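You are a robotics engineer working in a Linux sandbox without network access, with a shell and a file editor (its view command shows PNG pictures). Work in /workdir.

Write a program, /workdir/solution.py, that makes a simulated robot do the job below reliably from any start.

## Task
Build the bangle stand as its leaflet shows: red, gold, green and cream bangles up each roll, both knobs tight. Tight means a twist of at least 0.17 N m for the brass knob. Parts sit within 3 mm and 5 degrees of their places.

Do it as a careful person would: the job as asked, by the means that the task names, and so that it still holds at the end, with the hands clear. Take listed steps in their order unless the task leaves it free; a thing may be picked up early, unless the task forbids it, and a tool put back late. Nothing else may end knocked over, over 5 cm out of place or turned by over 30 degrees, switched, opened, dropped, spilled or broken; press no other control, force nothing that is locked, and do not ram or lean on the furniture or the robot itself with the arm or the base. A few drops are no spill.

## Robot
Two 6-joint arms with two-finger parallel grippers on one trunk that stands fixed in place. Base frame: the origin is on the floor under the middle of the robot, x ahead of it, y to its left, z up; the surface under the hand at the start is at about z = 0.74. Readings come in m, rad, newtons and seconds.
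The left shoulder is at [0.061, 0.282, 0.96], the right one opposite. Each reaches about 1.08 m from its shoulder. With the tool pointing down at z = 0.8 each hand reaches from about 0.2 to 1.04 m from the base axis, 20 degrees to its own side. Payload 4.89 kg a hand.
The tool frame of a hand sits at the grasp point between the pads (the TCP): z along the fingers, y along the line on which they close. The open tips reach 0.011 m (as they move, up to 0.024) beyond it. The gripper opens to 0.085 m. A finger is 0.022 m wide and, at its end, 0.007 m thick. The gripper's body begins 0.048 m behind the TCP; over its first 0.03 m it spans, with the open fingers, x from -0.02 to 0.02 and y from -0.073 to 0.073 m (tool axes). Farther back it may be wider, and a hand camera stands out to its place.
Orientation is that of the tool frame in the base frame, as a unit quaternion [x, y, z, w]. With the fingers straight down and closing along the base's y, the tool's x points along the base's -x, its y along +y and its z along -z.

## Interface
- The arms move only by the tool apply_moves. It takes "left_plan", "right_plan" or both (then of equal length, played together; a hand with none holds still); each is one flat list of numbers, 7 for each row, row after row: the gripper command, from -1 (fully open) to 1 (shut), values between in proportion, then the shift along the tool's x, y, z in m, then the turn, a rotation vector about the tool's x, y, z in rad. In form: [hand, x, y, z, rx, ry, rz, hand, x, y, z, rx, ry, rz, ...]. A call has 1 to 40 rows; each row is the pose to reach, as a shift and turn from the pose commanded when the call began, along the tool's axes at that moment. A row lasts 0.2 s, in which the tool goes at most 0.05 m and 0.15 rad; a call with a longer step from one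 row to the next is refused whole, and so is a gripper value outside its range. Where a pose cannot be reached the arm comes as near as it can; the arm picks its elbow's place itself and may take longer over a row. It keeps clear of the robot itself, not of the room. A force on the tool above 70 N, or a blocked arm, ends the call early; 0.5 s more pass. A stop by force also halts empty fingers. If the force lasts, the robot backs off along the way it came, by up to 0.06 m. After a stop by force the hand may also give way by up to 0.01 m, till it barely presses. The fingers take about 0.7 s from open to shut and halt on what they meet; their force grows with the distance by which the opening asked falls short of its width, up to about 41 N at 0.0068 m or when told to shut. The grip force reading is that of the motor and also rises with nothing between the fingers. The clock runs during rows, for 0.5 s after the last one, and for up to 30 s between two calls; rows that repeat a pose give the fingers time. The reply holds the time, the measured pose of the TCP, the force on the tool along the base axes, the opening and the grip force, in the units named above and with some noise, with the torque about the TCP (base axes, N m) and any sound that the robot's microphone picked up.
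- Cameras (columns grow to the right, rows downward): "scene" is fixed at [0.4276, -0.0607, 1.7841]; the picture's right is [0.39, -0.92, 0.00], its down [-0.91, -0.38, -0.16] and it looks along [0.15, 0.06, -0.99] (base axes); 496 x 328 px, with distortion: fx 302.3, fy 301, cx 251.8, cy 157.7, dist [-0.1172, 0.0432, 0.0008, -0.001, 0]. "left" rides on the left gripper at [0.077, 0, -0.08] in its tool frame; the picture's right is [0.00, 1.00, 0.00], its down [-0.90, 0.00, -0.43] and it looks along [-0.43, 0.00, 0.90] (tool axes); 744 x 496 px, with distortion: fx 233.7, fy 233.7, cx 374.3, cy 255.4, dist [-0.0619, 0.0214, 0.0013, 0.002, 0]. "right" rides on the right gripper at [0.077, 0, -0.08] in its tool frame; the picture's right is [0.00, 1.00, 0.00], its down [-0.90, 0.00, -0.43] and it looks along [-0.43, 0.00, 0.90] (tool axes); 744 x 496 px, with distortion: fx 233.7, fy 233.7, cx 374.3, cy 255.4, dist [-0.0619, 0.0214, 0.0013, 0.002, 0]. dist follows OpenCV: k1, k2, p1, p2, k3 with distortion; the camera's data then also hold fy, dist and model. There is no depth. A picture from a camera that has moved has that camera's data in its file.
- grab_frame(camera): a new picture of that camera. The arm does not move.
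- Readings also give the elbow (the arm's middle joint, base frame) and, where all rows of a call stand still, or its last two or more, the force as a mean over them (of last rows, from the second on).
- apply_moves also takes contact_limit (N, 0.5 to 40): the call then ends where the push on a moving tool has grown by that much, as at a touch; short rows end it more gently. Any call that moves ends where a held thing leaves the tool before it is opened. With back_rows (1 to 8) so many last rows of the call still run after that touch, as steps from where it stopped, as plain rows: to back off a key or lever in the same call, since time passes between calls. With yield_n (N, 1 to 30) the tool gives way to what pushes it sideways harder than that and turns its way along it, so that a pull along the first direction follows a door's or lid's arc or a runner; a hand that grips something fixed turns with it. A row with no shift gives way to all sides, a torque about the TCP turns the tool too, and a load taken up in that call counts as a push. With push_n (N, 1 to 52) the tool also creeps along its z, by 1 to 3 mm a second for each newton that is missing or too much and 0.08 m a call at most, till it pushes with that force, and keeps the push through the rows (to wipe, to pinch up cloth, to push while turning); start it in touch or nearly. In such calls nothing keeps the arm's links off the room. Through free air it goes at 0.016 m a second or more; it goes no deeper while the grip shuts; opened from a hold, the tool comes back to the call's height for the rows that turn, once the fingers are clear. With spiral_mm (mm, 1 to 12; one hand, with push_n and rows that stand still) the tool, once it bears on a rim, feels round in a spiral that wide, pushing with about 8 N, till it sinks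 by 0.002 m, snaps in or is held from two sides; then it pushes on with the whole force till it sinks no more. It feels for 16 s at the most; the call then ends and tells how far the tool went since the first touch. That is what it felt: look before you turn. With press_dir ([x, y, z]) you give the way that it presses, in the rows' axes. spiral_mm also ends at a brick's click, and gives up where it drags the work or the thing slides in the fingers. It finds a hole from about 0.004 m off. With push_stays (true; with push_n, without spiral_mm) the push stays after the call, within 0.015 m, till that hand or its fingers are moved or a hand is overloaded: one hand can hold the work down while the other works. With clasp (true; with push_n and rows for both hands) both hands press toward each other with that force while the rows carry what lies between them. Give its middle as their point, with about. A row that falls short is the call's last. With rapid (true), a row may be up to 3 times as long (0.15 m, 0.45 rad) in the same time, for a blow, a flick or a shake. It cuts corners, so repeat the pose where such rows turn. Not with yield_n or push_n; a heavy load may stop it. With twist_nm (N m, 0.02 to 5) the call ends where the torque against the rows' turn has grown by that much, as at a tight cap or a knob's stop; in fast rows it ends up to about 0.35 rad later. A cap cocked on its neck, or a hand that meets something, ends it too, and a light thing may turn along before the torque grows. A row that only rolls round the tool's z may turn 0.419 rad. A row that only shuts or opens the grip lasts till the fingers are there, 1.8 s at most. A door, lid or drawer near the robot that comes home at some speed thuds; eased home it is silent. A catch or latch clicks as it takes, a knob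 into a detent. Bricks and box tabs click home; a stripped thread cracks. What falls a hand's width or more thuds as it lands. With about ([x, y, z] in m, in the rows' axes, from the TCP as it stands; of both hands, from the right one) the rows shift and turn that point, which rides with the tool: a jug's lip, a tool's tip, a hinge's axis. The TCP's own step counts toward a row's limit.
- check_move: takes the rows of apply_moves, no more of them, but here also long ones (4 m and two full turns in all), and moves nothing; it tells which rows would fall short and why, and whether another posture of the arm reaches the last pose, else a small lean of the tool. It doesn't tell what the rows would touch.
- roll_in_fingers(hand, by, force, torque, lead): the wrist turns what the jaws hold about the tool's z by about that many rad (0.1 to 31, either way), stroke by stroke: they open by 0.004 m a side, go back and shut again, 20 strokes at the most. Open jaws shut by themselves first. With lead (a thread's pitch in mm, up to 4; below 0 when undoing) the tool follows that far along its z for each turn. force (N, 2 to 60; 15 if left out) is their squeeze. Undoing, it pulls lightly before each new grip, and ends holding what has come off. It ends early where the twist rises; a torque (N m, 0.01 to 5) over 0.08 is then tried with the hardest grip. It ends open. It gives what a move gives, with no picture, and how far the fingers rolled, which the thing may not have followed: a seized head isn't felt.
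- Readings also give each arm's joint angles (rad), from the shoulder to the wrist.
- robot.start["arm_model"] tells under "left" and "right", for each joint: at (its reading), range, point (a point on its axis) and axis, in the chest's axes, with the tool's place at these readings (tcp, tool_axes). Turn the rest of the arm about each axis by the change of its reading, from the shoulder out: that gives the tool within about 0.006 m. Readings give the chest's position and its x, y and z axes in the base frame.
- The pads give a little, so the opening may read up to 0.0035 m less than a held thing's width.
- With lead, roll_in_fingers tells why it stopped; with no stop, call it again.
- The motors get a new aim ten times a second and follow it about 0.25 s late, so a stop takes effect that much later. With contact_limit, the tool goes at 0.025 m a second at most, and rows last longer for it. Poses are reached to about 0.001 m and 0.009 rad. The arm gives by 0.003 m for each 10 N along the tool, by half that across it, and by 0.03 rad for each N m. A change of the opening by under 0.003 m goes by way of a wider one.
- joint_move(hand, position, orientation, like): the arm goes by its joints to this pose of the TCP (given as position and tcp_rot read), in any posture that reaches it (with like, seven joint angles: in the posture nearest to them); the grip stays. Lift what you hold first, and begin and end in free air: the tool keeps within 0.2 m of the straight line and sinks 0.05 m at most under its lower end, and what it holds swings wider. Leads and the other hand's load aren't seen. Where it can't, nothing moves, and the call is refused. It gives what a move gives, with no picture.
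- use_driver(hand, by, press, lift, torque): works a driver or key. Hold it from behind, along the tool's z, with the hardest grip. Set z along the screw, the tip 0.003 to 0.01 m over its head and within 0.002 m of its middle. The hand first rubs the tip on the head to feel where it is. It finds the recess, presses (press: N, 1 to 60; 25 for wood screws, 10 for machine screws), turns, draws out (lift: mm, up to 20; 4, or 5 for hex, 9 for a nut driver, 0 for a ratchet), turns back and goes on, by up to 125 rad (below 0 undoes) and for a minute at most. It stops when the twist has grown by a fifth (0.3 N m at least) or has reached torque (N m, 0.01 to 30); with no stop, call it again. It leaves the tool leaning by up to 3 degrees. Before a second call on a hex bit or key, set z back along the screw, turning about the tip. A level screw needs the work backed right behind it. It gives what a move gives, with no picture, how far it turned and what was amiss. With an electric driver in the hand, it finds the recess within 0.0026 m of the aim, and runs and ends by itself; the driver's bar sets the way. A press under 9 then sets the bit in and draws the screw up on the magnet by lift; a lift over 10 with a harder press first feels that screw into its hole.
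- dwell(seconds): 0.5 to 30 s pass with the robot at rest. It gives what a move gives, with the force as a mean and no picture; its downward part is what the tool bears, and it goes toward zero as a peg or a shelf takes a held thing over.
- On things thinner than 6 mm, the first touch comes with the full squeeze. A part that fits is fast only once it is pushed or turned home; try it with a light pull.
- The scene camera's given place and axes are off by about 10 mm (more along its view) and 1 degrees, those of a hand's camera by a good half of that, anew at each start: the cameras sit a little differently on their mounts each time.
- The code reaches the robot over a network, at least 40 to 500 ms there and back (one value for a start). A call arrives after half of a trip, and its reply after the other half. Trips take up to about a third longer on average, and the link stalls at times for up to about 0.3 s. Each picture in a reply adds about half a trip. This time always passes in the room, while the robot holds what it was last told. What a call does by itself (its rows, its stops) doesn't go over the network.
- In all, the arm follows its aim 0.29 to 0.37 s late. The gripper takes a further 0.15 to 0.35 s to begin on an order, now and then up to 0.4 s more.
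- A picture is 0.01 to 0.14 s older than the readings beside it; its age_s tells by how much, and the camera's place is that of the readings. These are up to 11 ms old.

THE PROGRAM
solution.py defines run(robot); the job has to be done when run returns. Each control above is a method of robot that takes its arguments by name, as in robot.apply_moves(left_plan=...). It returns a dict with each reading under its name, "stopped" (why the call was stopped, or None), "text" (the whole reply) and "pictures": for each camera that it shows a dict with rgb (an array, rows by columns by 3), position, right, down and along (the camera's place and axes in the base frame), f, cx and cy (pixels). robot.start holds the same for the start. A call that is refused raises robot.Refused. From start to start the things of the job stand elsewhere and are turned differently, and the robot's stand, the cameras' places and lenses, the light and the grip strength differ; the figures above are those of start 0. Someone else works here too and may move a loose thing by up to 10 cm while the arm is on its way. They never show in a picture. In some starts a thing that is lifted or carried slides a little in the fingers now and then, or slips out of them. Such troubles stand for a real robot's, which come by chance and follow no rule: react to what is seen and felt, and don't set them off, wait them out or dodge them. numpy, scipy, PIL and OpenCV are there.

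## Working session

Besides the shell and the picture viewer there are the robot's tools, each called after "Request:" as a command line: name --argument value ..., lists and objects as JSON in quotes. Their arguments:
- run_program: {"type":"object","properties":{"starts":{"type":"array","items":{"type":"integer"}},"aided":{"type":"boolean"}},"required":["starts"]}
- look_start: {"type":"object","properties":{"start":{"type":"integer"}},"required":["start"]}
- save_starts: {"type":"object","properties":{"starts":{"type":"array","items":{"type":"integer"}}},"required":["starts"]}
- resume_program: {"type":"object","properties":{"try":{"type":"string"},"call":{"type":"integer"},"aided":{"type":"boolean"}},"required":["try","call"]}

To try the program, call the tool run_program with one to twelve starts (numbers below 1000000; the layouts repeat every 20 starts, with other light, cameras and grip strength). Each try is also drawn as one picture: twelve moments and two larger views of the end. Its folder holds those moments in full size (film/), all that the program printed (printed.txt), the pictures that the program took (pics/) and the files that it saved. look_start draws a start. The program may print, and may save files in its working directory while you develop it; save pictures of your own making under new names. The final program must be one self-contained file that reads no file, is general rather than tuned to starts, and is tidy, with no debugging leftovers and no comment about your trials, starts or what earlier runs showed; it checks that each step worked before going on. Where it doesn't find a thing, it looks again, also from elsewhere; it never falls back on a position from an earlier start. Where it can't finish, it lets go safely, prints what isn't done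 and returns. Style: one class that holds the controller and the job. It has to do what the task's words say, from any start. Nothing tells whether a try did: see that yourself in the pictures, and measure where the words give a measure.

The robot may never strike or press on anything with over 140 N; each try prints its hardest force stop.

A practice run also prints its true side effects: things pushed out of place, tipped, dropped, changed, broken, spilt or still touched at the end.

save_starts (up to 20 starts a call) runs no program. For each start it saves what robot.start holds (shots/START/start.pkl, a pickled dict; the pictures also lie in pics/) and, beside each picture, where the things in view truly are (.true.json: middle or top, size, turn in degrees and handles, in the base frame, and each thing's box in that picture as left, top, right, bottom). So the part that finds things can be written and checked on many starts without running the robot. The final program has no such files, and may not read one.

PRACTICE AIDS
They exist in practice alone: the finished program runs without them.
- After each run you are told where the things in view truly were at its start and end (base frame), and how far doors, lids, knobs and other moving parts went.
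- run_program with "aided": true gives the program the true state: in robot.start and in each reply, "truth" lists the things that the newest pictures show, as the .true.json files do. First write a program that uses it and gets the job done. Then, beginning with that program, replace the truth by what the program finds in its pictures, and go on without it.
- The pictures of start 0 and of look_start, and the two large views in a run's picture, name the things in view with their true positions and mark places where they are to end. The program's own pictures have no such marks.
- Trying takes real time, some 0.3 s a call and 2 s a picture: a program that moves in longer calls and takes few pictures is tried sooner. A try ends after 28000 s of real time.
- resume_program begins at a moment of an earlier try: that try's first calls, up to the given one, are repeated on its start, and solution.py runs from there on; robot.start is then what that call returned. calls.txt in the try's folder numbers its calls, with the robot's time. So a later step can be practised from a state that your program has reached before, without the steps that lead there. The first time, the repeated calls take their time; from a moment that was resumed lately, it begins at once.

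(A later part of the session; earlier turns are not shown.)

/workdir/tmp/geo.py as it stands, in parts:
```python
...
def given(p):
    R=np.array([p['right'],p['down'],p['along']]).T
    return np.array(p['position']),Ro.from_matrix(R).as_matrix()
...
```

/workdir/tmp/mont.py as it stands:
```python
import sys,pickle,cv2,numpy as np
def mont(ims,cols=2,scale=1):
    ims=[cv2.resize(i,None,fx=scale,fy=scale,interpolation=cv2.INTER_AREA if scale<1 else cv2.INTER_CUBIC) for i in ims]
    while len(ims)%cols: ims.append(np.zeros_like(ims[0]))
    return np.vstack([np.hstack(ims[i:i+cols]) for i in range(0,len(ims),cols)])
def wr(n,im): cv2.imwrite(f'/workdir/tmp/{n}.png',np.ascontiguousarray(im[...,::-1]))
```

View /workdir/runs/011_start8/film.png

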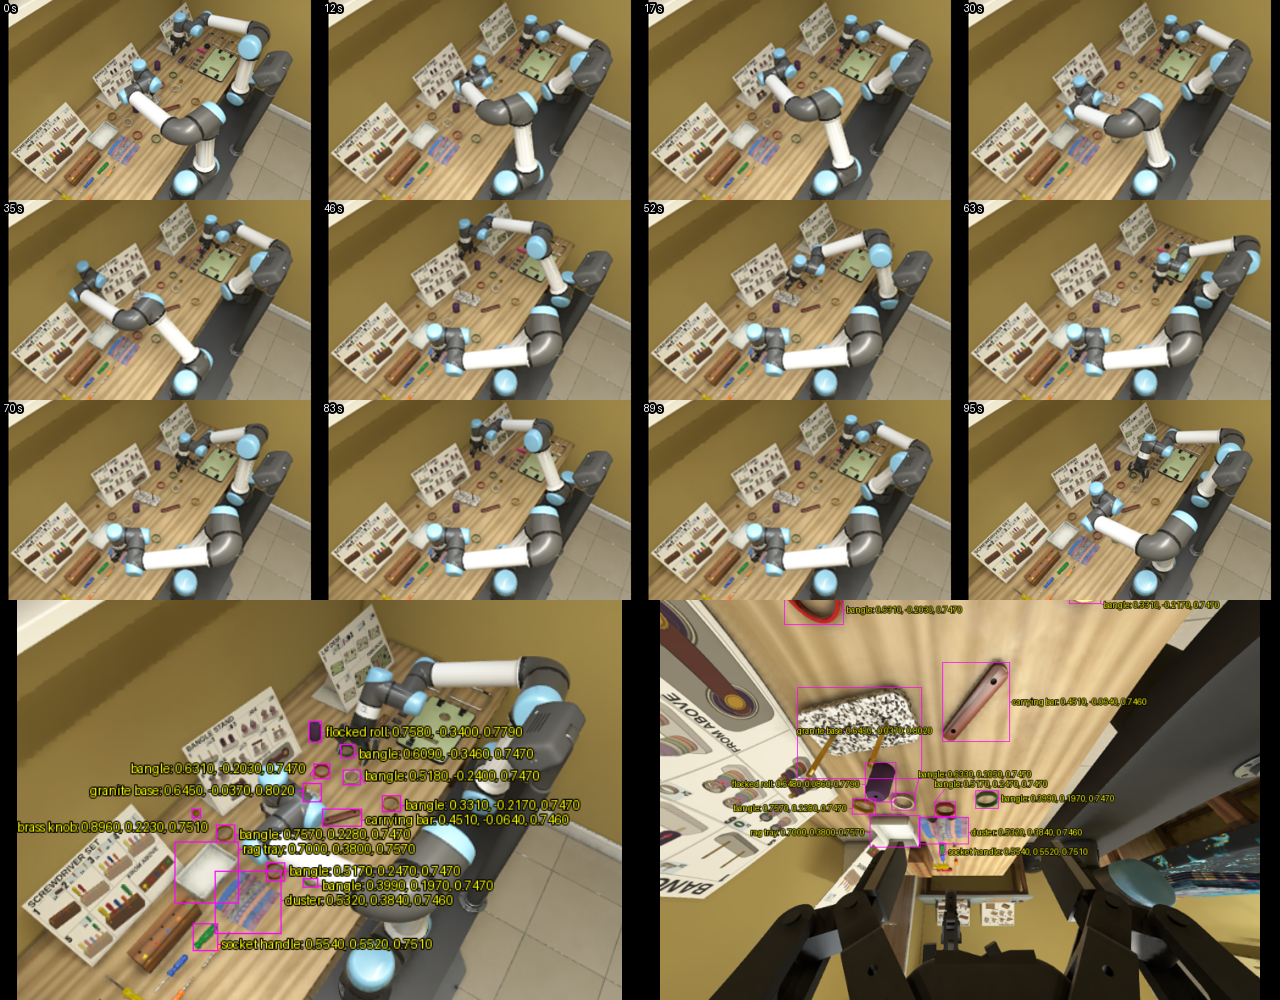

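```bash
cd /workdir; cat > tmp/v.py <<'E'
import sys; sys.path.insert(0,'tmp')
from mont import *
L=pickle.load(open('runs/011_start8/log.pkl','rb'))
wr('a',mont([L[i]['pic']['rgb'] for i in [1,10,11,29]],2))
for t in L[1]['truth']: print(t)
E
python tmp/v.py
```

```text
{'name': 'granite base', 'centre': [0.645, -0.037, 0.802], 'size': [0.2, 0.092, 0.124], 'yaw': 10.0, 'tilt': 0, 'foot_top_z': [0.74, 0.864]}
{'name': 'bangle', 'centre': [0.517, 0.247, 0.747], 'size': [0.063, 0.061, 0.014], 'yaw': 88.0, 'tilt': 0, 'foot_top_z': [0.74, 0.754]}
{'name': 'bangle', 'centre': [0.631, -0.203, 0.747], 'size': [0.063, 0.061, 0.014], 'yaw': 124.0, 'tilt': 0, 'foot_top_z': [0.74, 0.754]}
{'name': 'bangle', 'centre': [0.331, -0.217, 0.747], 'size': [0.063, 0.061, 0.014], 'yaw': -28.0, 'tilt': 0, 'foot_top_z': [0.74, 0.754]}
{'name': 'bangle', 'centre': [0.757, 0.228, 0.747], 'size': [0.063, 0.061, 0.014], 'yaw': -166.0, 'tilt': 0, 'foot_top_z': [0.74, 0.754]}
{'name': 'bangle', 'centre': [0.399, 0.197, 0.747], 'size': [0.063, 0.061, 0.014], 'yaw': 163.0, 'tilt': 0, 'foot_top_z': [0.74, 0.754]}
{'name': 'bangle', 'centre': [0.609, -0.346, 0.747], 'size': [0.063, 0.061, 0.014], 'yaw': 52.0, 'tilt': 0, 'foot_top_z': [0.74, 0.754]}
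{'name': 'bangle', 'centre': [0.518, -0.24, 0.747], 'size': [0.063, 0.061, 0.014], 'yaw': -30.0, 'tilt': 0, 'foot_top_z': [0.74, 0.754]}
{'name': 'bangle', 'centre': [0.633, 0.205, 0.747], 'size': [0.063, 0.061, 0.014], 'yaw': -113.0, 'tilt': 0, 'foot_top_z': [0.74, 0.754]}
{'name': 'flocked roll', 'centre': [0.648, 0.086, 0.779], 'size': [0.05, 0.049, 0.078], 'yaw': -19.0, 'tilt': 0, 'foot_top_z': [0.74, 0.818]}
{'name': 'flocked roll', 'centre': [0.758, -0.34, 0.779], 'size': [0.05, 0.049, 0.078], 'yaw': -94.0, 'tilt': 0, 'foot_top_z': [0.74, 0.818]}
{'name': 'carrying bar', 'centre': [0.451, -0.064, 0.746], 'size': [0.148, 0.028, 0.012], 'yaw': -127.0, 'tilt': 0, 'foot_top_z': [0.74, 0.752]}
{'name': 'brass knob', 'centre': [0.896, 0.223, 0.751], 'size': [0.027, 0.027, 0.022], 'yaw': -160.0, 'tilt': 0, 'foot_top_z': [0.74, 0.762]}
{'name': 'brass knob', 'centre': [0.52, -0.323, 0.751], 'size': [0.027, 0.027, 0.022], 'yaw': 167.0, 'tilt': 0, 'foot_top_z': [0.74, 0.762]}
{'name': 'leg clamp', 'centre': [0.52, -0.505, 0.744], 'size': [0.04, 0.02, 0.009], 'yaw': 0.0, 'tilt': 0, 'foot_top_z': [0.74, 0.749]}
{'name': 'clamp screw', 'centre': [0.57, -0.505, 0.754], 'size': [0.011, 0.011, 0.021], 'yaw': 90.0, 'tilt': 0, 'foot_top_z': [0.744, 0.765]}
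```

View /workdir/tmp/a.png

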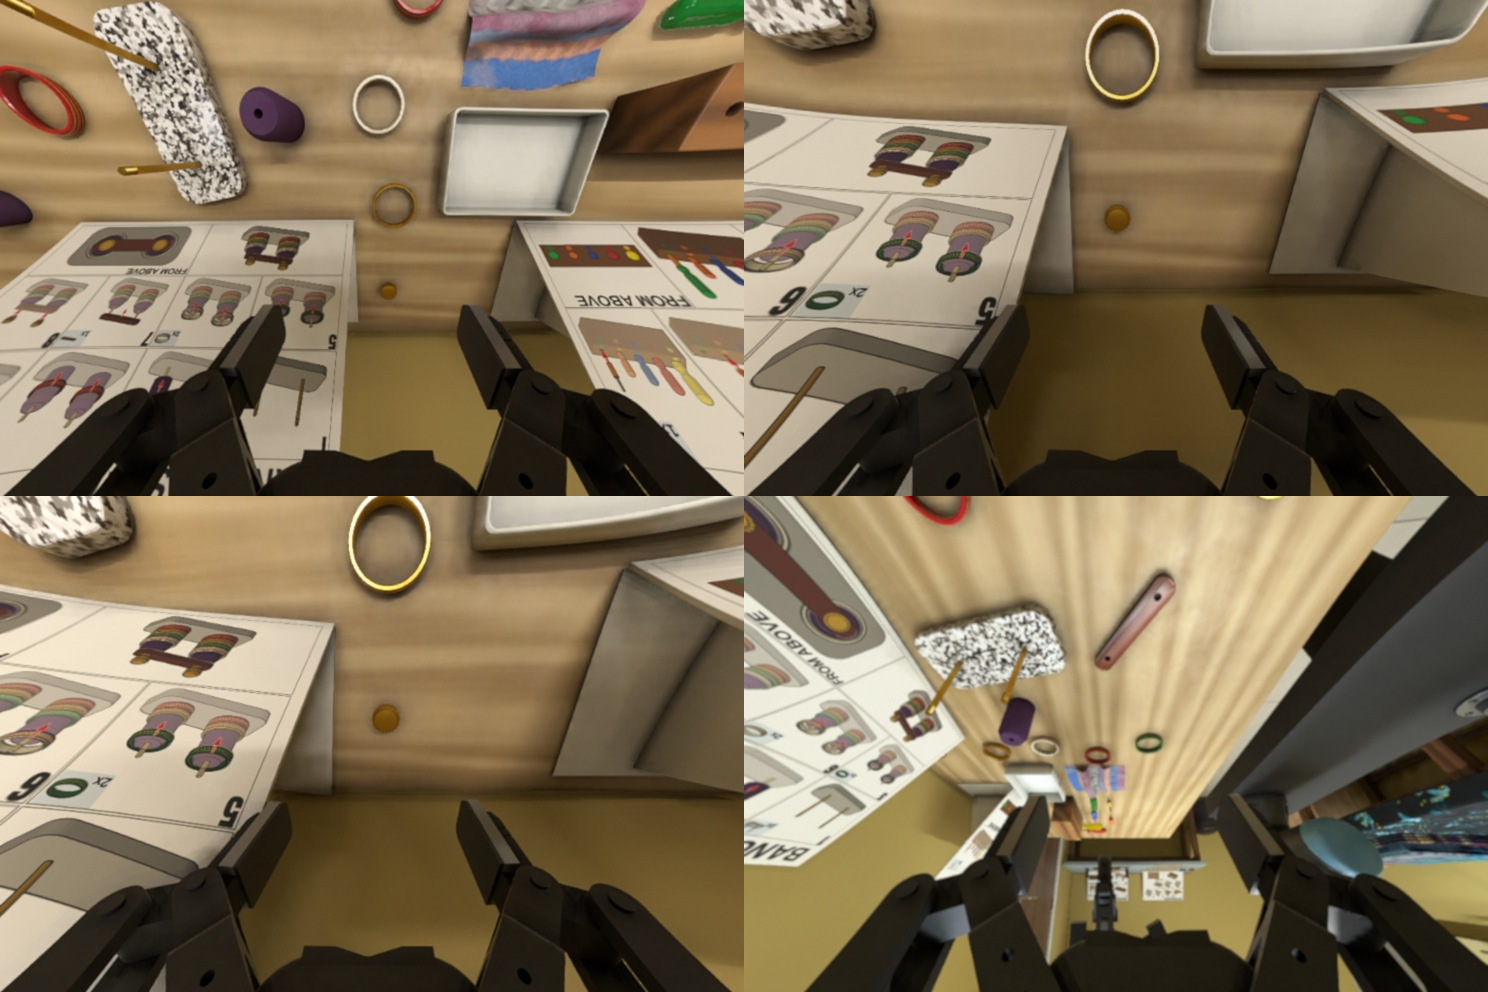

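```bash
cd /workdir; cat > tmp/v.py <<'E'
import sys; sys.path.insert(0,'tmp')
from geo import *
ims=[]
for s in [1,2,3,4,6,8,11,15]:
    L=pickle.load(open(f'runs/011_start{s}/log.pkl','rb'))
    S=[l for l in L if l['tag']=='survey']
    ims+= [S[3]['pic']['rgb'],S[1]['pic']['rgb']]
wr('a',mont(ims,4,0.62))
E
python tmp/v.py
```

```text
(no output)
```

View /workdir/tmp/a.png

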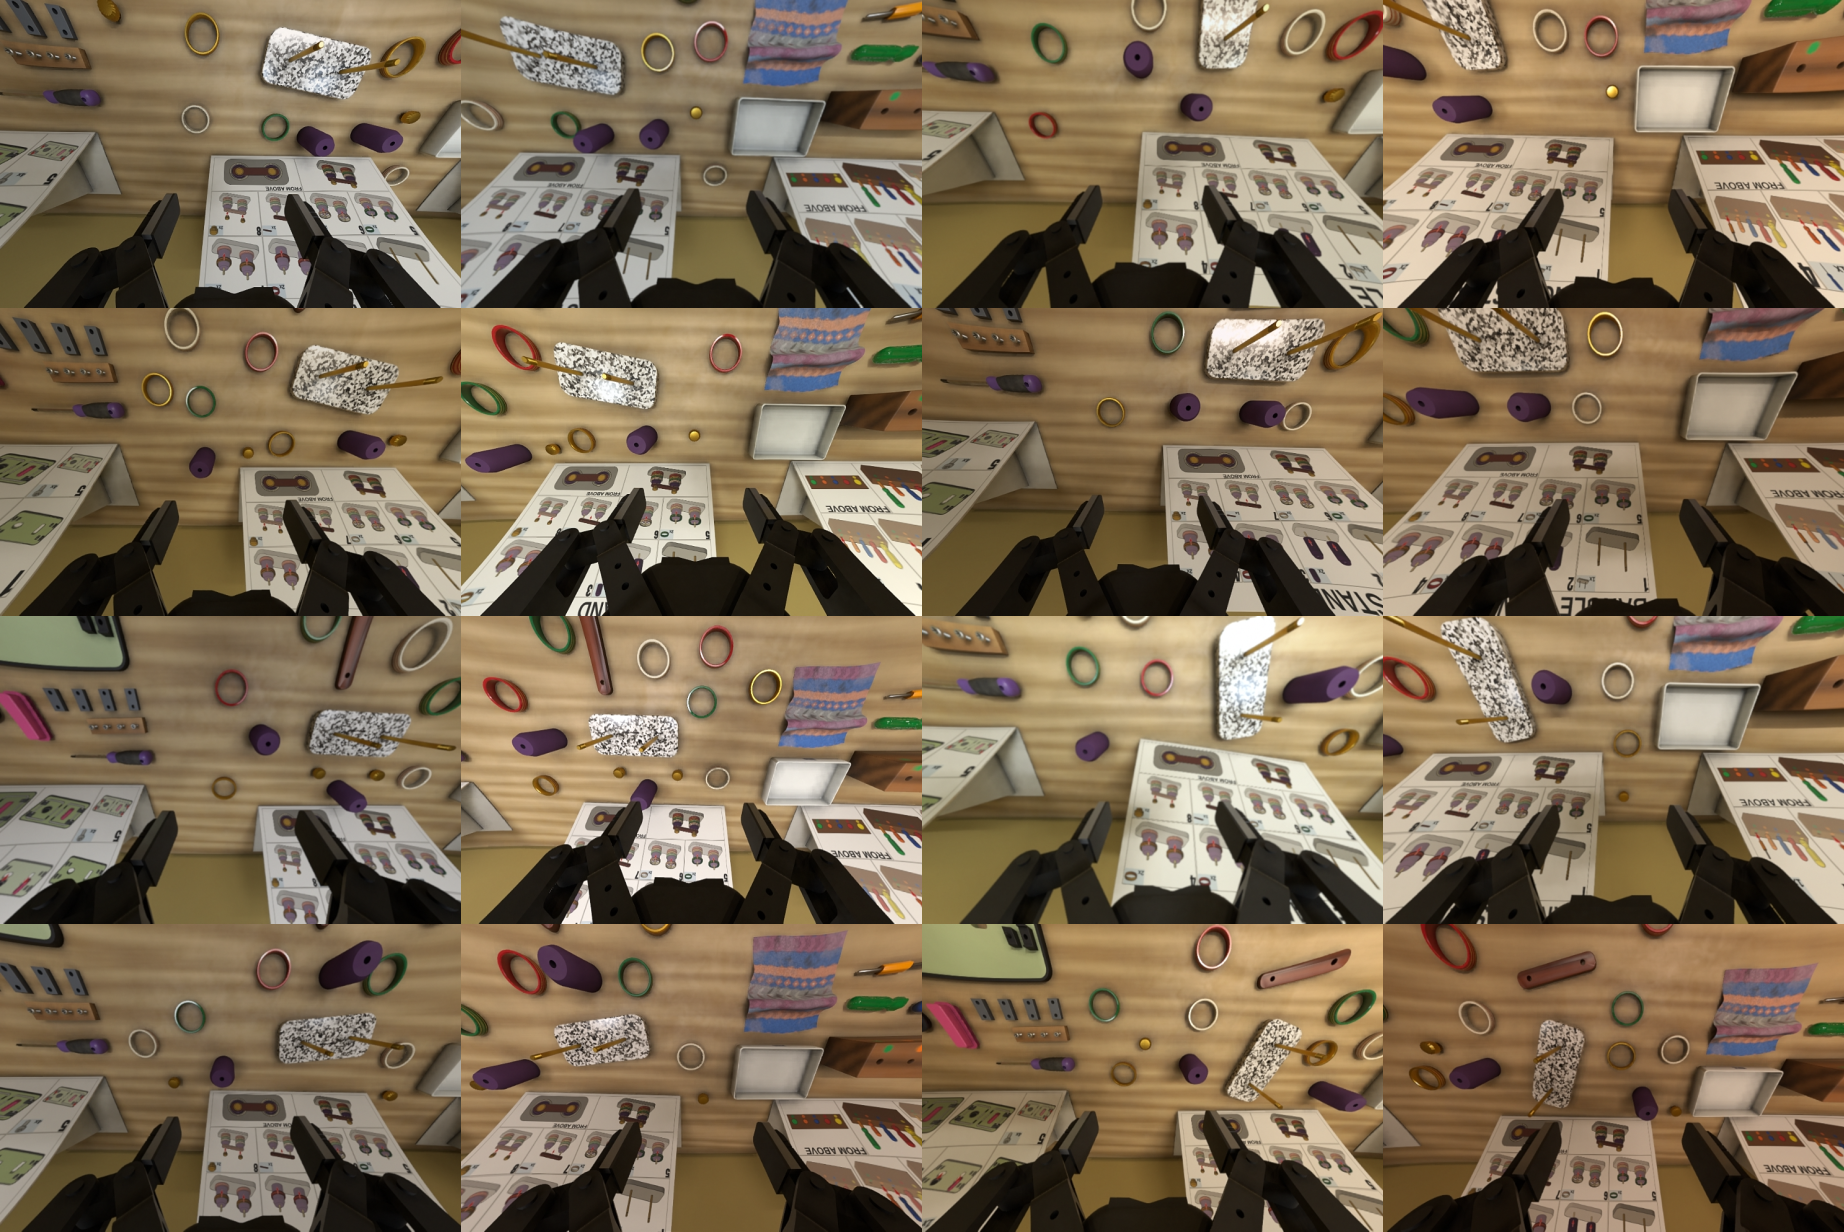

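```bash
cd /workdir; cat > tmp/v.py <<'E'
import sys; sys.path.insert(0,'tmp')
from geo import *
for s in range(20):
    S=pickle.load(open(f'shots/{s}/start.pkl','rb'))
    o=f'{s:2d}'
    for h in ['left','right']:
        p=S['pictures'][h]; t,R=given(p); T=Ro.from_quat(S[h+'_tcp_rot']); q=np.array(S[h+'_position'])
        o+=f" | {np.round(T.inv().apply(t-q)*1000,1)} {np.round((T.inv()*Ro.from_matrix(R)).as_euler('xyz',degrees=True),1)} {p['f']} {p['cx']} {p['cy']} {p['dist'][:2]} {p['rgb'].shape[:2]}"
    print(o)
for s in [3,6,8]:
    L=pickle.load(open(f'runs/011_start{s}/log.pkl','rb'))
    for l in [l for l in L if l['tag'] in('survey','cal')][:8]:
        h=l['hand'];p=l['pic'];S=l['last'];t,R=given(p); T=Ro.from_quat(S[h+'_tcp_rot']); q=np.array(S[h+'_position'])
        print(s,h,np.round(T.inv().apply(t-q)*1000,1),np.round((T.inv()*Ro.from_matrix(R)).as_euler('xyz',degrees=True),1),p['f'],p['cx'],p['cy'],p['dist'],p['rgb'].shape)
E
python tmp/v.py
```

```text
 0 | [ 77.4   0.4 -78.9] [-25.5  -0.1  90.1] 233.7 374.3 255.4 [-0.0619  0.0214] (496, 744) | [ 75.2   0.4 -80.9] [-25.5  -0.1  90.1] 233.7 374.3 255.4 [-0.0619  0.0214] (496, 744)
 1 | [ 77.8   0.2 -78.9] [-25.5   0.   90. ] 233.7 374.3 255.4 [-0.0619  0.0214] (496, 744) | [ 75.7   1.4 -81.3] [-25.5   0.1  90. ] 233.7 374.3 255.4 [-0.0619  0.0214] (496, 744)
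 2 | [ 77.2  -0.5 -78.8] [-25.4  -0.   90. ] 233.7 374.3 255.4 [-0.0619  0.0214] (496, 744) | [ 78.2   1.4 -81.4] [-25.4   0.   90. ] 233.7 374.3 255.4 [-0.0619  0.0214] (496, 744)
 3 | [ 77.6   0.  -79.3] [-25.4  -0.   89.9] 233.7 374.3 255.4 [-0.0619  0.0214] (496, 744) | [ 76.3   1.5 -81.1] [-25.4  -0.   90. ] 233.7 374.3 255.4 [-0.0619  0.0214] (496, 744)
 4 | [ 76.5  -0.6 -79.3] [-25.4  -0.   90. ] 233.7 374.3 255.4 [-0.0619  0.0214] (496, 744) | [ 76.9  -0.1 -78. ] [-25.4   0.   90.1] 233.7 374.3 255.4 [-0.0619  0.0214] (496, 744)
 5 | [ 76.    0.4 -79.1] [-25.6  -0.   90. ] 233.7 374.3 255.4 [-0.0619  0.0214] (496, 744) | [ 76.6  -1.5 -81.3] [-25.6  -0.1  89.9] 233.7 374.3 255.4 [-0.0619  0.0214] (496, 744)
 6 | [ 76.3  -0.2 -79. ] [-25.5   0.1  90. ] 233.7 374.3 255.4 [-0.0619  0.0214] (496, 744) | [ 77.7  -1.3 -81. ] [-25.5   0.1  90. ] 233.7 374.3 255.4 [-0.0619  0.0214] (496, 744)
 7 | [ 77.5  -0.4 -79.2] [-25.5  -0.1  89.9] 233.7 374.3 255.4 [-0.0619  0.0214] (496, 744) | [ 77.    1.6 -80.7] [-25.5  -0.1  89.9] 233.7 374.3 255.4 [-0.0619  0.0214] (496, 744)
 8 | [ 78.    0.6 -79. ] [-25.5  -0.   90. ] 233.7 374.3 255.4 [-0.0619  0.0214] (496, 744) | [ 75.6   1.3 -81.3] [-25.4   0.   90. ] 233.7 374.3 255.4 [-0.0619  0.0214] (496, 744)
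 9 | [ 76.3  -0.4 -79.2] [-25.5   0.1  89.9] 233.7 374.3 255.4 [-0.0619  0.0214] (496, 744) | [ 77.9  -0.8 -81. ] [-25.5   0.1  89.9] 233.7 374.3 255.4 [-0.0619  0.0214] (496, 744)
10 | [ 76.3  -0.1 -79.5] [-25.6  -0.1  90.1] 233.7 374.3 255.4 [-0.0619  0.0214] (496, 744) | [ 77.3  -1.  -80.8] [-25.6  -0.   90.1] 233.7 374.3 255.4 [-0.0619  0.0214] (496, 744)
11 | [ 76.5  -0.1 -79.3] [-25.5   0.1  90. ] 233.7 374.3 255.4 [-0.0619  0.0214] (496, 744) | [ 77.9  -1.4 -81. ] [-25.5   0.1  89.9] 233.7 374.3 255.4 [-0.0619  0.0214] (496, 744)
12 | [ 77.5   0.3 -79.5] [-25.5   0.   90. ] 233.7 374.3 255.4 [-0.0619  0.0214] (496, 744) | [ 77.4   1.2 -80.2] [-25.5   0.   90. ] 233.7 374.3 255.4 [-0.0619  0.0214] (496, 744)
13 | [ 77.5  -0.2 -78.9] [-25.6  -0.1  90. ] 233.7 374.3 255.4 [-0.0619  0.0214] (496, 744) | [ 77.    1.6 -81.4] [-25.6  -0.1  90. ] 233.7 374.3 255.4 [-0.0619  0.0214] (496, 744)
14 | [ 76.6   0.4 -79.2] [-25.5  -0.   90.1] 233.7 374.3 255.4 [-0.0619  0.0214] (496, 744) | [ 76.2  -1.3 -80.9] [-25.5  -0.   90.1] 233.7 374.3 255.4 [-0.0619  0.0214] (496, 744)
15 | [ 76.7  -0.7 -79.2] [-25.5  -0.1  90. ] 233.7 374.3 255.4 [-0.0619  0.0214] (496, 744) | [ 78.1   0.3 -80.9] [-25.5  -0.1  90.1] 233.7 374.3 255.4 [-0.0619  0.0214] (496, 744)
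16 | [ 76.8  -0.8 -78.8] [-25.4   0.1  89.9] 233.7 374.3 255.4 [-0.0619  0.0214] (496, 744) | [ 78.8   0.2 -81. ] [-25.5   0.1  90. ] 233.7 374.3 255.4 [-0.0619  0.0214] (496, 744)
17 | [ 76.3  -0.2 -79.4] [-25.5   0.   90. ] 233.7 374.3 255.4 [-0.0619  0.0214] (496, 744) | [ 77.8  -0.9 -80.9] [-25.6   0.   90. ] 233.7 374.3 255.4 [-0.0619  0.0214] (496, 744)
18 | [ 77.1   0.5 -79.1] [-25.5  -0.   90. ] 233.7 374.3 255.4 [-0.0619  0.0214] (496, 744) | [ 75.2   0.  -80.9] [-25.5  -0.   90. ] 233.7 374.3 255.4 [-0.0619  0.0214] (496, 744)
19 | [ 77.5  -0.5 -79.1] [-25.5   0.   89.9] 233.7 374.3 255.4 [-0.0619  0.0214] (496, 744) | [ 77.6   1.6 -81.1] [-25.5   0.1  89.9] 233.7 374.3 255.4 [-0.0619  0.0214] (496, 744)
3 left [ 77.6  -0.1 -79.2] [-25.5   0.1  89.9] 233.7 374.3 255.4 [-0.0619  0.0214  0.0013  0.002   0.    ] (496, 744, 3)
3 left [ 78.2   0.  -79. ] [-25.5  -0.   90. ] 233.7 374.3 255.4 [-0.0619  0.0214  0.0013  0.002   0.    ] (496, 744, 3)
3 left [ 77.5  -0.3 -79.1] [-25.5  -0.   90. ] 233.7 374.3 255.4 [-0.0619  0.0214  0.0013  0.002   0.    ] (496, 744, 3)
3 left [ 77.8   0.1 -79.3] [-25.5  -0.   89.9] 233.7 374.3 255.4 [-0.0619  0.0214  0.0013  0.002   0.    ] (496, 744, 3)
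3 left [ 77.3  -0.2 -79.2] [-25.4  -0.   89.9] 233.7 374.3 255.4 [-0.0619  0.0214  0.0013  0.002   0.    ] (496, 744, 3)
3 left [ 77.1   0.6 -79.4] [-25.4   0.1  89.9] 233.7 374.3 255.4 [-0.0619  0.0214  0.0013  0.002   0.    ] (496, 744, 3)
3 right [ 76.    1.  -80.6] [-25.4   0.1  90. ] 233.7 374.3 255.4 [-0.0619  0.0214  0.0013  0.002   0.    ] (496, 744, 3)
3 right [ 76.6   1.4 -81.1] [-25.5  -0.   90. ] 233.7 374.3 255.4 [-0.0619  0.0214  0.0013  0.002   0.    ] (496, 744, 3)
6 left [ 76.3   0.  -79.1] [-25.5   0.1  90. ] 233.7 374.3 255.4 [-0.0619  0.0214  0.0013  0.002   0.    ] (496, 744, 3)
6 left [ 76.4  -0.3 -78.4] [-25.6   0.1  90. ] 233.7 374.3 255.4 [-0.0619  0.0214  0.0013  0.002   0.    ] (496, 744, 3)
6 left [ 76.2   0.6 -79.3] [-25.4   0.   89.9] 233.7 374.3 255.4 [-0.0619  0.0214  0.0013  0.002   0.    ] (496, 744, 3)
6 left [ 76.5  -0.1 -79. ] [-25.5   0.2  90.1] 233.7 374.3 255.4 [-0.0619  0.0214  0.0013  0.002   0.    ] (496, 744, 3)
6 left [ 75.9  -0.  -79.5] [-25.4   0.1  90. ] 233.7 374.3 255.4 [-0.0619  0.0214  0.0013  0.002   0.    ] (496, 744, 3)
6 left [ 76.8  -0.9 -79.1] [-25.5   0.1  90. ] 233.7 374.3 255.4 [-0.0619  0.0214  0.0013  0.002   0.    ] (496, 744, 3)
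6 right [ 77.7  -1.5 -81.3] [-25.5   0.1  90. ] 233.7 374.3 255.4 [-0.0619  0.0214  0.0013  0.002   0.    ] (496, 744, 3)
6 right [ 78.1  -1.2 -80.9] [-25.6   0.1  90. ] 233.7 374.3 255.4 [-0.0619  0.0214  0.0013  0.002   0.    ] (496, 744, 3)
8 left [ 77.7   0.5 -79. ] [-25.5   0.1  90.1] 233.7 374.3 255.4 [-0.0619  0.0214  0.0013  0.002   0.    ] (496, 744, 3)
8 left [ 77.9   0.  -78.6] [-25.5  -0.   90. ] 233.7 374.3 255.4 [-0.0619  0.0214  0.0013  0.002   0.    ] (496, 744, 3)
8 left [ 77.6  -0.3 -79.1] [-25.5  -0.1  90. ] 233.7 374.3 255.4 [-0.0619  0.0214  0.0013  0.002   0.    ] (496, 744, 3)
8 left [ 77.8   0.5 -79.4] [-25.4   0.   90. ] 233.7 374.3 255.4 [-0.0619  0.0214  0.0013  0.002   0.    ] (496, 744, 3)
8 left [ 77.4   0.6 -78.8] [-25.5   0.1  90.1] 233.7 374.3 255.4 [-0.0619  0.0214  0.0013  0.002   0.    ] (496, 744, 3)
8 left [ 77.1   0.6 -79. ] [-25.5   0.1  89.9] 233.7 374.3 255.4 [-0.0619  0.0214  0.0013  0.002   0.    ] (496, 744, 3)
8 right [ 75.5   1.3 -81.4] [-25.4   0.1  90.1] 233.7 374.3 255.4 [-0.0619  0.0214  0.0013  0.002   0.    ] (496, 744, 3)
8 right [ 75.9   1.1 -81.5] [-25.5  -0.   89.9] 233.7 374.3 255.4 [-0.0619  0.0214  0.0013  0.002   0.    ] (496, 744, 3)
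```

```bash
cd /workdir; cat > tmp/v.py <<'E'
import sys; sys.path.insert(0,'tmp')
from geo import *
ims=[]
for s in range(20):
    S=pickle.load(open(f'shots/{s}/start.pkl','rb'))
    for h in ['left','right']:
        im=S['pictures'][h]['rgb'][230:].copy()
        cv2.line(im,(374,0),(374,300),(0,255,255),1); cv2.line(im,(0,70),(744,70),(0,255,255),1)
        cv2.putText(im,f'{s}{h[0]}',(5,30),0,1,(255,255,0),2)
        ims.append(im)
wr('a',mont(ims,6,0.42))
E
python tmp/v.py
```

```text
(no output)
```

View /workdir/tmp/a.png

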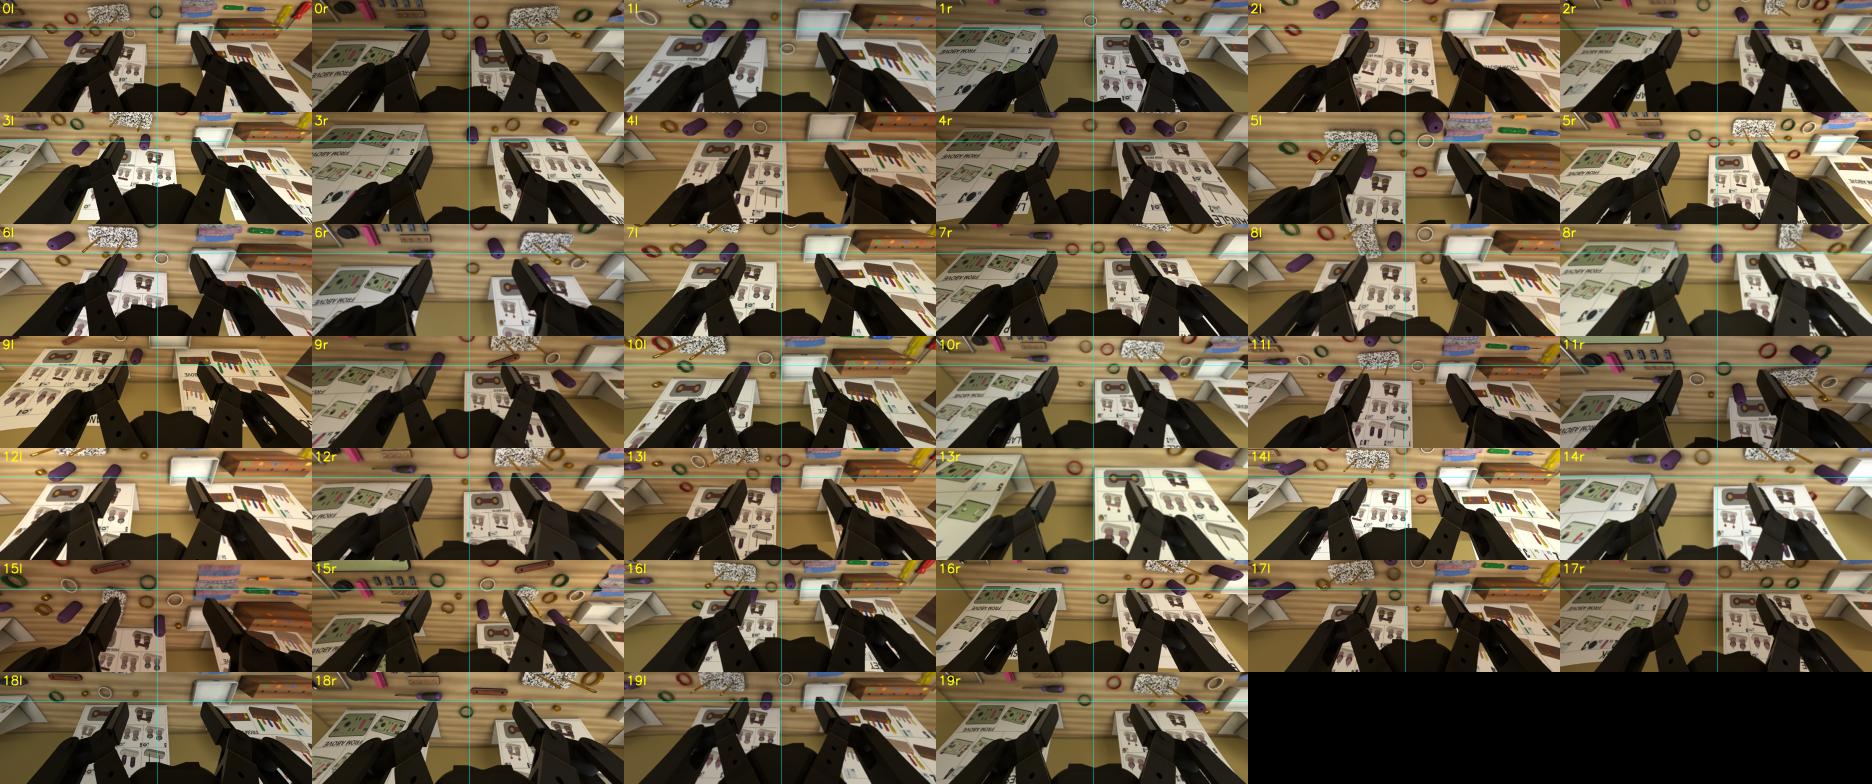

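```bash
cd /workdir; cat > tmp/vis0.py <<'E'
import numpy as np, cv2
from types import SimpleNamespace as Record
from scipy.spatial.transform import Rotation
from scipy.optimize import least_squares
NOMINAL=Rotation.from_euler('xyz',[-25.5,0,90],degrees=True)
def mkview(l,mount):
    h=l['hand'];p=l['pic']
    v=Record(rgb=p['rgb'],tcp=np.array(l['last'][h+'_position']),tool=Rotation.from_quat(l['last'][h+'_tcp_rot']),lens=(p['f'],p['fy'],p['cx'],p['cy'],*p['dist'][:4]),mount=mount,hand=h)
    return v
def camera(v,m=None):
    m=v.mount if m is None else m
    return v.tcp+v.tool.apply(np.array([0.077,0,-0.08])+m[3:6]),(v.tool*NOMINAL*Rotation.from_rotvec(m[:3])).as_matrix()
def project(v,P,m=None):
    m=v.mount if m is None else m
    t,R=camera(v,m); q=(P-t)@R
    z=np.maximum(q[...,2],1e-3); a=q[...,0]/z; b=q[...,1]/z; r2=a*a+b*b
    fx,fy,cx,cy,k1,k2,p1,p2=v.lens
    g=1+(k1+m[9])*r2+k2*r2*r2
    return np.stack([(fx+m[6])*(a*g+2*p1*a*b+p2*(r2+2*a*a))+cx+m[7],(fy+m[6])*(b*g+p1*(r2+2*b*b)+2*p2*a*b)+cy+m[8]],-1)
def grid(c,yaw,z,hu,hv,res):
    a,b=np.meshgrid(np.arange(-round(hu/res),round(hu/res)+1)*res,np.arange(-round(hv/res),round(hv/res)+1)*res)
    cs,sn=np.cos(yaw),np.sin(yaw)
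    return np.dstack([c[0]+a*cs-b*sn,c[1]+a*sn+b*cs,np.full(a.shape,z)])
def sample(v,P,img=None):
    m=project(v,P).astype(np.float32)
    return cv2.remap(v.rgb if img is None else img,m[...,0],m[...,1],cv2.INTER_CUBIC)
def speckle(v,P,res):
    g=cv2.cvtColor(sample(v,P),cv2.COLOR_RGB2GRAY).astype(np.float32)
    return cv2.GaussianBlur(g,(0,0),0.0007/res)-cv2.GaussianBlur(g,(0,0),0.004/res)
def peak(r):
    _,mx,_,(j,i)=cv2.minMaxLoc(r)
    if min(i,j)==0 or i==r.shape[0]-1 or j==r.shape[1]-1: return 0,np.zeros(2)
    f=lambda a,b,c:0.5*(a-c)/min(a-2*b+c,-1e-9)
    return mx,np.array([j-r.shape[1]//2+f(*r[i,j-1:j+2]),i-r.shape[0]//2+f(*r[i-1:i+2,j])])
def turn2(yaw): return np.array([[np.cos(yaw),-np.sin(yaw)],[np.sin(yaw),np.cos(yaw)]])
def align(v,T,c,yaw,z,reach,turns,res=0.001):
    best=(0,c,yaw)
    for d in turns:
        G=speckle(v,grid(c,yaw+d,z,T.shape[1]//2*res+reach,T.shape[0]//2*res+reach,res),res)
        s,o=peak(cv2.matchTemplate(G,T,cv2.TM_CCOEFF_NORMED))
        if s>best[0]: best=(s,c+turn2(yaw+d)@o*res,yaw+d)
    return best
def patches(v,T,c,yaw,z,S,res=0.0005,w=20):
    hu,hv=T.shape[1]//2,T.shape[0]//2
    G=speckle(v,grid(c,yaw,z,(hu+S)*res,(hv+S)*res,res),res); out={}
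    for j in range(-2,3):
        for i in range(-5,6):
            x,y=hu+i*30,hv+j*28
            s,o=peak(cv2.matchTemplate(G[y-w:y+w+1+2*S,x-w:x+w+1+2*S],T[y-w:y+w+1,x-w:x+w+1],cv2.TM_CCOEFF_NORMED))
            if s>0.7: out[i,j]=np.r_[c+turn2(yaw)@((np.array([i*30,j*28])+o)*res),z]
    return out
E
cat > tmp/v.py <<'E'
import sys,time; sys.path.insert(0,'tmp')
from mont import *
from vis0 import *
np.set_printoptions(suppress=True,linewidth=200)
out={}
for s in [1,2,3,4,6,8,11,15]:
    L=pickle.load(open(f'runs/011_start{s}/log.pkl','rb'))
    B=[t for t in L[2]['truth'] if t['name']=='granite base'][0]
    for h in ['left','right']:
        t0=time.time()
        m=np.zeros(10); z=0.762
        V=[mkview(l,m) for l in L if l['hand']==h and l['tag'] in('survey','cal')]
        ref=V[4]; c=np.array(B['centre'][:2]); yaw=np.radians(B['yaw'])
        for it in range(3):
            T1=speckle(ref,grid(c,yaw,z,0.08,0.032,0.001),0.001); T=speckle(ref,grid(c,yaw,z,0.09,0.04,0.0005),0.0005)
            obs=[];sc=[]
            for v in V:
                q,cc,yy=align(v,T1,c,yaw,z,0.05 if it==0 else 0.01,np.radians(np.arange(-8,9,2) if it==0 else [0]))
                sc.append(round(q,2))
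                obs.append({k:project(v,P) for k,P in patches(v,T,cc,yy,z,12 if it==0 else 5).items()} if q>0.25 else {})
            keys=sorted(k for k in obs[4] if sum(k in o for o in obs)>=3)
            P0=np.array([c+turn2(yaw)@(np.array([i*30,j*28])*0.0005) for i,j in keys])
            I=[[n for n,k in enumerate(keys) if k in o] for o in obs]; U=[np.array([o[k] for k in keys if k in o]).reshape(-1,2) for o in obs]
            for free in ([6] if it<2 else [10,6]):
                def f(y):
                    mm=np.zeros(10); mm[:free]=y[:free]; P=np.c_[y[11:].reshape(-1,2),np.full(len(keys),y[10])]
                    return np.concatenate([(project(v,P[i],mm)-u).ravel() for v,i,u in zip(V,I,U)])
                r=least_squares(f,np.r_[m,z,P0.ravel()],loss='soft_l1',f_scale=0.3,x_scale='jac',max_nfev=30)
                if it==2: print(s,h,free,'rot',np.degrees(r.x[:3]).round(2),'t',(r.x[3:6]*1000).round(1),'intr',r.x[6:10].round(3),'z',r.x[10].round(4),'rms',np.median(abs(r.fun)).round(3),[len(i) for i in I],sc,round(time.time()-t0,1))
            m[:6]=r.x[:6]; z=r.x[10]
        out[s,h]=m.copy()
pickle.dump(out,open('tmp/mounts.pkl','wb'))
print(L[3]['last']['left_tcp_rot'],L[3]['pic']['right'])
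E
python tmp/v.py
```

```text
1 left 10 rot [ 0.08  0.65 -1.13] t [ 0.4 -2.6  1.1] intr [ 0.687 -0.488  0.437  0.001] z 0.7612 rms 0.043 [48, 47, 46, 46, 50, 47] [0.81, 0.86, 0.83, 0.86, 0.99, 0.83] 1.8
1 left 6 rot [ 0.2   0.73 -1.13] t [-0.1 -2.4  2.1] intr [ -4582.697 -21518.118   1560.664  38515.501] z 0.7612 rms 0.041 [48, 47, 46, 46, 50, 47] [0.81, 0.86, 0.83, 0.86, 0.99, 0.83] 2.0
1 right 10 rot [-0.59  0.9  -0.64] t [ 6.3 -2.5 -1.7] intr [ 3.878 -0.365  0.677  0.   ] z 0.7634 rms 0.061 [44, 44, 50, 49, 50, 47] [0.78, 0.82, 0.84, 0.85, 0.99, 0.79] 2.0
1 right 6 rot [-0.4   0.76 -0.63] t [ 4.1 -1.4  2.7] intr [ 19807.402 -65721.028  16919.529 -19680.004] z 0.7634 rms 0.078 [44, 44, 50, 49, 50, 47] [0.78, 0.82, 0.84, 0.85, 0.99, 0.79] 2.3
2 left 10 rot [ 0.36 -0.71  0.03] t [-0.9  1.1  2.7] intr [-1.938 -0.218 -1.667 -0.   ] z 0.763 rms 0.049 [47, 18, 48, 46, 51, 45] [0.81, 0.56, 0.83, 0.87, 0.99, 0.83] 1.6
2 left 6 rot [ 0.05 -0.74  0.02] t [-0.1  1.5 -0.3] intr [-96399.851  -4727.108  34891.548  18071.63 ] z 0.7629 rms 0.06 [47, 18, 48, 46, 51, 45] [0.81, 0.56, 0.83, 0.87, 0.99, 0.83] 1.8
2 right 10 rot [ 0.59  0.09 -0.04] t [-0.1  0.5 -3.1] intr [-1.287 -1.717 -1.314  0.004] z 0.7611 rms 0.054 [48, 16, 48, 47, 51, 47] [0.82, 0.41, 0.84, 0.84, 0.99, 0.81] 1.8
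2 right 6 rot [0.17 0.54 0.01] t [ 0.9  0.3 -3.2] intr [-27340.691 -41897.274 -25798.254  11074.008] z 0.7608 rms 0.07 [48, 16, 48, 47, 51, 47] [0.82, 0.41, 0.84, 0.84, 0.99, 0.81] 2.0
3 left 10 rot [ 0.36 -0.14 -0.01] t [-0.8 -0.8 -9.3] intr [ 0.135 -0.664 -0.704  0.001] z 0.7609 rms 0.056 [34, 42, 41, 43, 45, 38] [0.71, 0.79, 0.77, 0.82, 0.99, 0.75] 1.2
3 left 6 rot [ 0.27  0.02 -0.01] t [-1.1 -0.8 -9.7] intr [-54749.408 -59968.823 -19357.452  40402.138] z 0.761 rms 0.065 [34, 42, 41, 43, 45, 38] [0.71, 0.79, 0.77, 0.82, 0.99, 0.75] 1.4
3 right 10 rot [0.43 0.74 0.37] t [ 2.9 -1.  -1.7] intr [ 1.968 -0.379  0.728  0.002] z 0.7626 rms 0.04 [41, 43, 43, 45, 47, 41] [0.74, 0.81, 0.81, 0.81, 0.99, 0.77] 1.6
3 right 6 rot [0.52 0.63 0.35] t [ 2.1 -0.1  1.1] intr [ 33474.574 -23436.994  -8732.441 -89077.627] z 0.7625 rms 0.062 [41, 43, 43, 45, 47, 41] [0.74, 0.81, 0.81, 0.81, 0.99, 0.77] 1.8
4 left 10 rot [-0.3  -0.32  0.12] t [-1.2 -6.1  4.9] intr [ 2.031  0.138  1.521 -0.   ] z 0.7607 rms 0.09 [46, 45, 47, 47, 49, 48] [0.84, 0.9, 0.84, 0.87, 0.99, 0.85] 2.1
4 left 6 rot [-0.01 -0.3   0.12] t [-2.1 -6.3  8. ] intr [   776.23   62062.603 -63596.568 -35030.066] z 0.7607 rms 0.102 [46, 45, 47, 47, 49, 48] [0.84, 0.9, 0.84, 0.87, 0.99, 0.85] 2.4
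4 right 10 rot [-0.22  0.63 -0.4 ] t [  9.4   1.6 -13.6] intr [ 1.492 -0.225  0.932  0.001] z 0.7618 rms 0.07 [48, 37, 51, 48, 51, 49] [0.81, 0.74, 0.86, 0.87, 0.99, 0.85] 1.9
4 right 6 rot [-0.08  0.61 -0.4 ] t [  8.8   2.  -11.2] intr [ 42793.143  64095.559   4674.871 -26146.762] z 0.7617 rms 0.084 [48, 37, 51, 48, 51, 49] [0.81, 0.74, 0.86, 0.87, 0.99, 0.85] 2.1
6 left 10 rot [-0.47 -0.84 -0.71] t [  5.7   2.9 -10.7] intr [ 4.683 -1.032  1.816  0.002] z 0.7608 rms 0.04 [23, 42, 40, 43, 46, 42] [0.57, 0.81, 0.76, 0.84, 0.99, 0.8] 1.4
6 left 6 rot [ 0.02 -0.51 -0.73] t [ 2.8  2.5 -4.6] intr [-37683.415 -19819.392   7291.632 -19801.548] z 0.7608 rms 0.063 [23, 42, 40, 43, 46, 42] [0.57, 0.81, 0.76, 0.84, 0.99, 0.8] 1.6
6 right 10 rot [-0.28  0.54  0.14] t [-2.7 -5.5  8. ] intr [ 3.181 -1.187  0.976  0.002] z 0.7639 rms 0.043 [11, 42, 45, 45, 48, 47] [0.32, 0.81, 0.9, 0.88, 0.99, 0.9] 1.6
6 right 6 rot [-0.09  0.36  0.14] t [-4.1 -3.5 11.4] intr [23875.404 25066.37  21719.226 71951.507] z 0.7639 rms 0.068 [11, 42, 45, 45, 48, 47] [0.32, 0.81, 0.9, 0.88, 0.99, 0.9] 1.8
8 left 10 rot [ 0.47  0.07 -0.06] t [-2.6  1.7 -1.6] intr [ 1.515 -0.434  2.01  -0.   ] z 0.7626 rms 0.063 [41, 48, 47, 48, 51, 47] [0.72, 0.84, 0.84, 0.87, 0.99, 0.82] 1.6
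8 left 6 rot [ 0.82  0.15 -0.04] t [-2.9  1.8  0.9] intr [54051.119 24145.197 68717.364 40415.976] z 0.7626 rms 0.076 [41, 48, 47, 48, 51, 47] [0.72, 0.84, 0.84, 0.87, 0.99, 0.82] 1.9
8 right 10 rot [-0.56 -0.33  0.22] t [ 0.4 -7.1  0.3] intr [-0.142 -1.039 -0.672  0.   ] z 0.7618 rms 0.077 [32, 39, 47, 42, 49, 45] [0.64, 0.74, 0.82, 0.79, 0.99, 0.8] 1.6
8 right 6 rot [-0.72 -0.15  0.23] t [ 0.5 -6.8  0.4] intr [ 14187.631  11332.55   49503.682 -36754.674] z 0.7617 rms 0.082 [32, 39, 47, 42, 49, 45] [0.64, 0.74, 0.82, 0.79, 0.99, 0.8] 1.8
11 left 10 rot [0.28 0.06 0.09] t [ 0.8 -4.7  7.3] intr [ 0.7   -0.793  0.863 -0.006] z 0.7625 rms 0.091 [20, 46, 49, 47, 50, 48] [0.53, 0.82, 0.82, 0.85, 0.99, 0.81] 1.6
11 left 6 rot [ 0.55 -0.01  0.07] t [ 0.3 -3.5  8.1] intr [ 16469.208 -62195.097 -79161.414  30135.281] z 0.7625 rms 0.123 [20, 46, 49, 47, 50, 48] [0.53, 0.82, 0.82, 0.85, 0.99, 0.81] 1.9
11 right 10 rot [-0.52  0.11  0.38] t [ 0.7 -4.7  6.1] intr [ 1.272 -2.442  1.145 -0.001] z 0.761 rms 0.074 [20, 44, 48, 47, 50, 49] [0.55, 0.82, 0.85, 0.85, 0.99, 0.85] 1.7
11 right 6 rot [-0.36  0.37  0.35] t [ 0.4 -3.1  8.3] intr [ 14765.381  46593.97  -24398.134  23607.755] z 0.7609 rms 0.1 [20, 44, 48, 47, 50, 49] [0.55, 0.82, 0.85, 0.85, 0.99, 0.85] 1.9
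15 left 10 rot [ 1.04  0.24 -0.4 ] t [-5.5 -4.6 15.7] intr [-0.572  0.409 -1.17  -0.002] z 0.7626 rms 0.057 [41, 46, 47, 46, 50, 47] [0.76, 0.88, 0.89, 0.88, 0.99, 0.87] 1.5
15 left 6 rot [ 0.82  0.16 -0.42] t [-5.4 -4.7 14.7] intr [ 31828.69  -54200.946 -70509.828  -2632.742] z 0.7625 rms 0.062 [41, 46, 47, 46, 50, 47] [0.76, 0.88, 0.89, 0.88, 0.99, 0.87] 1.7
15 right 10 rot [0.13 0.61 0.22] t [-0.4  1.   3.5] intr [-0.784 -0.842 -2.641  0.004] z 0.7615 rms 0.065 [12, 45, 47, 46, 50, 48] [0.38, 0.9, 0.9, 0.88, 0.99, 0.92] 1.5
15 right 6 rot [-0.38  0.56  0.27] t [-0.4  2.   1.9] intr [  5562.186 -80569.371 -33562.434 -60218.31 ] z 0.7614 rms 0.073 [12, 45, 47, 46, 50, 48] [0.38, 0.9, 0.9, 0.88, 0.99, 0.92] 1.6
[-0.002, 0.991, 0.0, 0.132] [-0.0038  1.     -0.002 ]
```

```bash
cd /workdir; sed -i 's/^            m\[:6\]=r.x\[:6\]; z=r.x\[10\]/                if free==10 or it<2: mm=np.zeros(10); mm[:free]=r.x[:free]; zz=r.x[10]\n            m[:]=mm; z=zz/; s/out\[s,h\]=m.copy()/out[s,h]=(m.copy(),z)/' tmp/v.py; python tmp/v.py >/dev/null; cp tmp/v.py tmp/cal1.py
cat > tmp/v.py <<'E'
import sys,time; sys.path.insert(0,'tmp')
from mont import *
from vis0 import *
M=pickle.load(open('tmp/mounts.pkl','rb'))
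ims={}
for s in [1,2,3,4,6,8,11,15]:
    L=pickle.load(open(f'runs/011_start{s}/log.pkl','rb'))
    for l in L:
        if l['tag'].startswith('pre'):
            v=mkview(l,M[s,l['hand']][0])
            u=project(v,np.r_[v.tcp[:2],0.755 if 'roll' not in l['tag'] else 0.79]).astype(int)
            im=cv2.getRectSubPix(v.rgb,(150,150),tuple(u.astype(float)))
            ims.setdefault(l['tag'],[]).append(im)
al=sum(ims.values(),[])
print({k:len(v) for k,v in ims.items()})
wr('a',mont(al,11,1.1))
E
python tmp/v.py
```

```text
{'pre bangle': 26, 'pre brass knob': 13, 'pre flocked roll': 5, 'pre carrying bar': 5}
```

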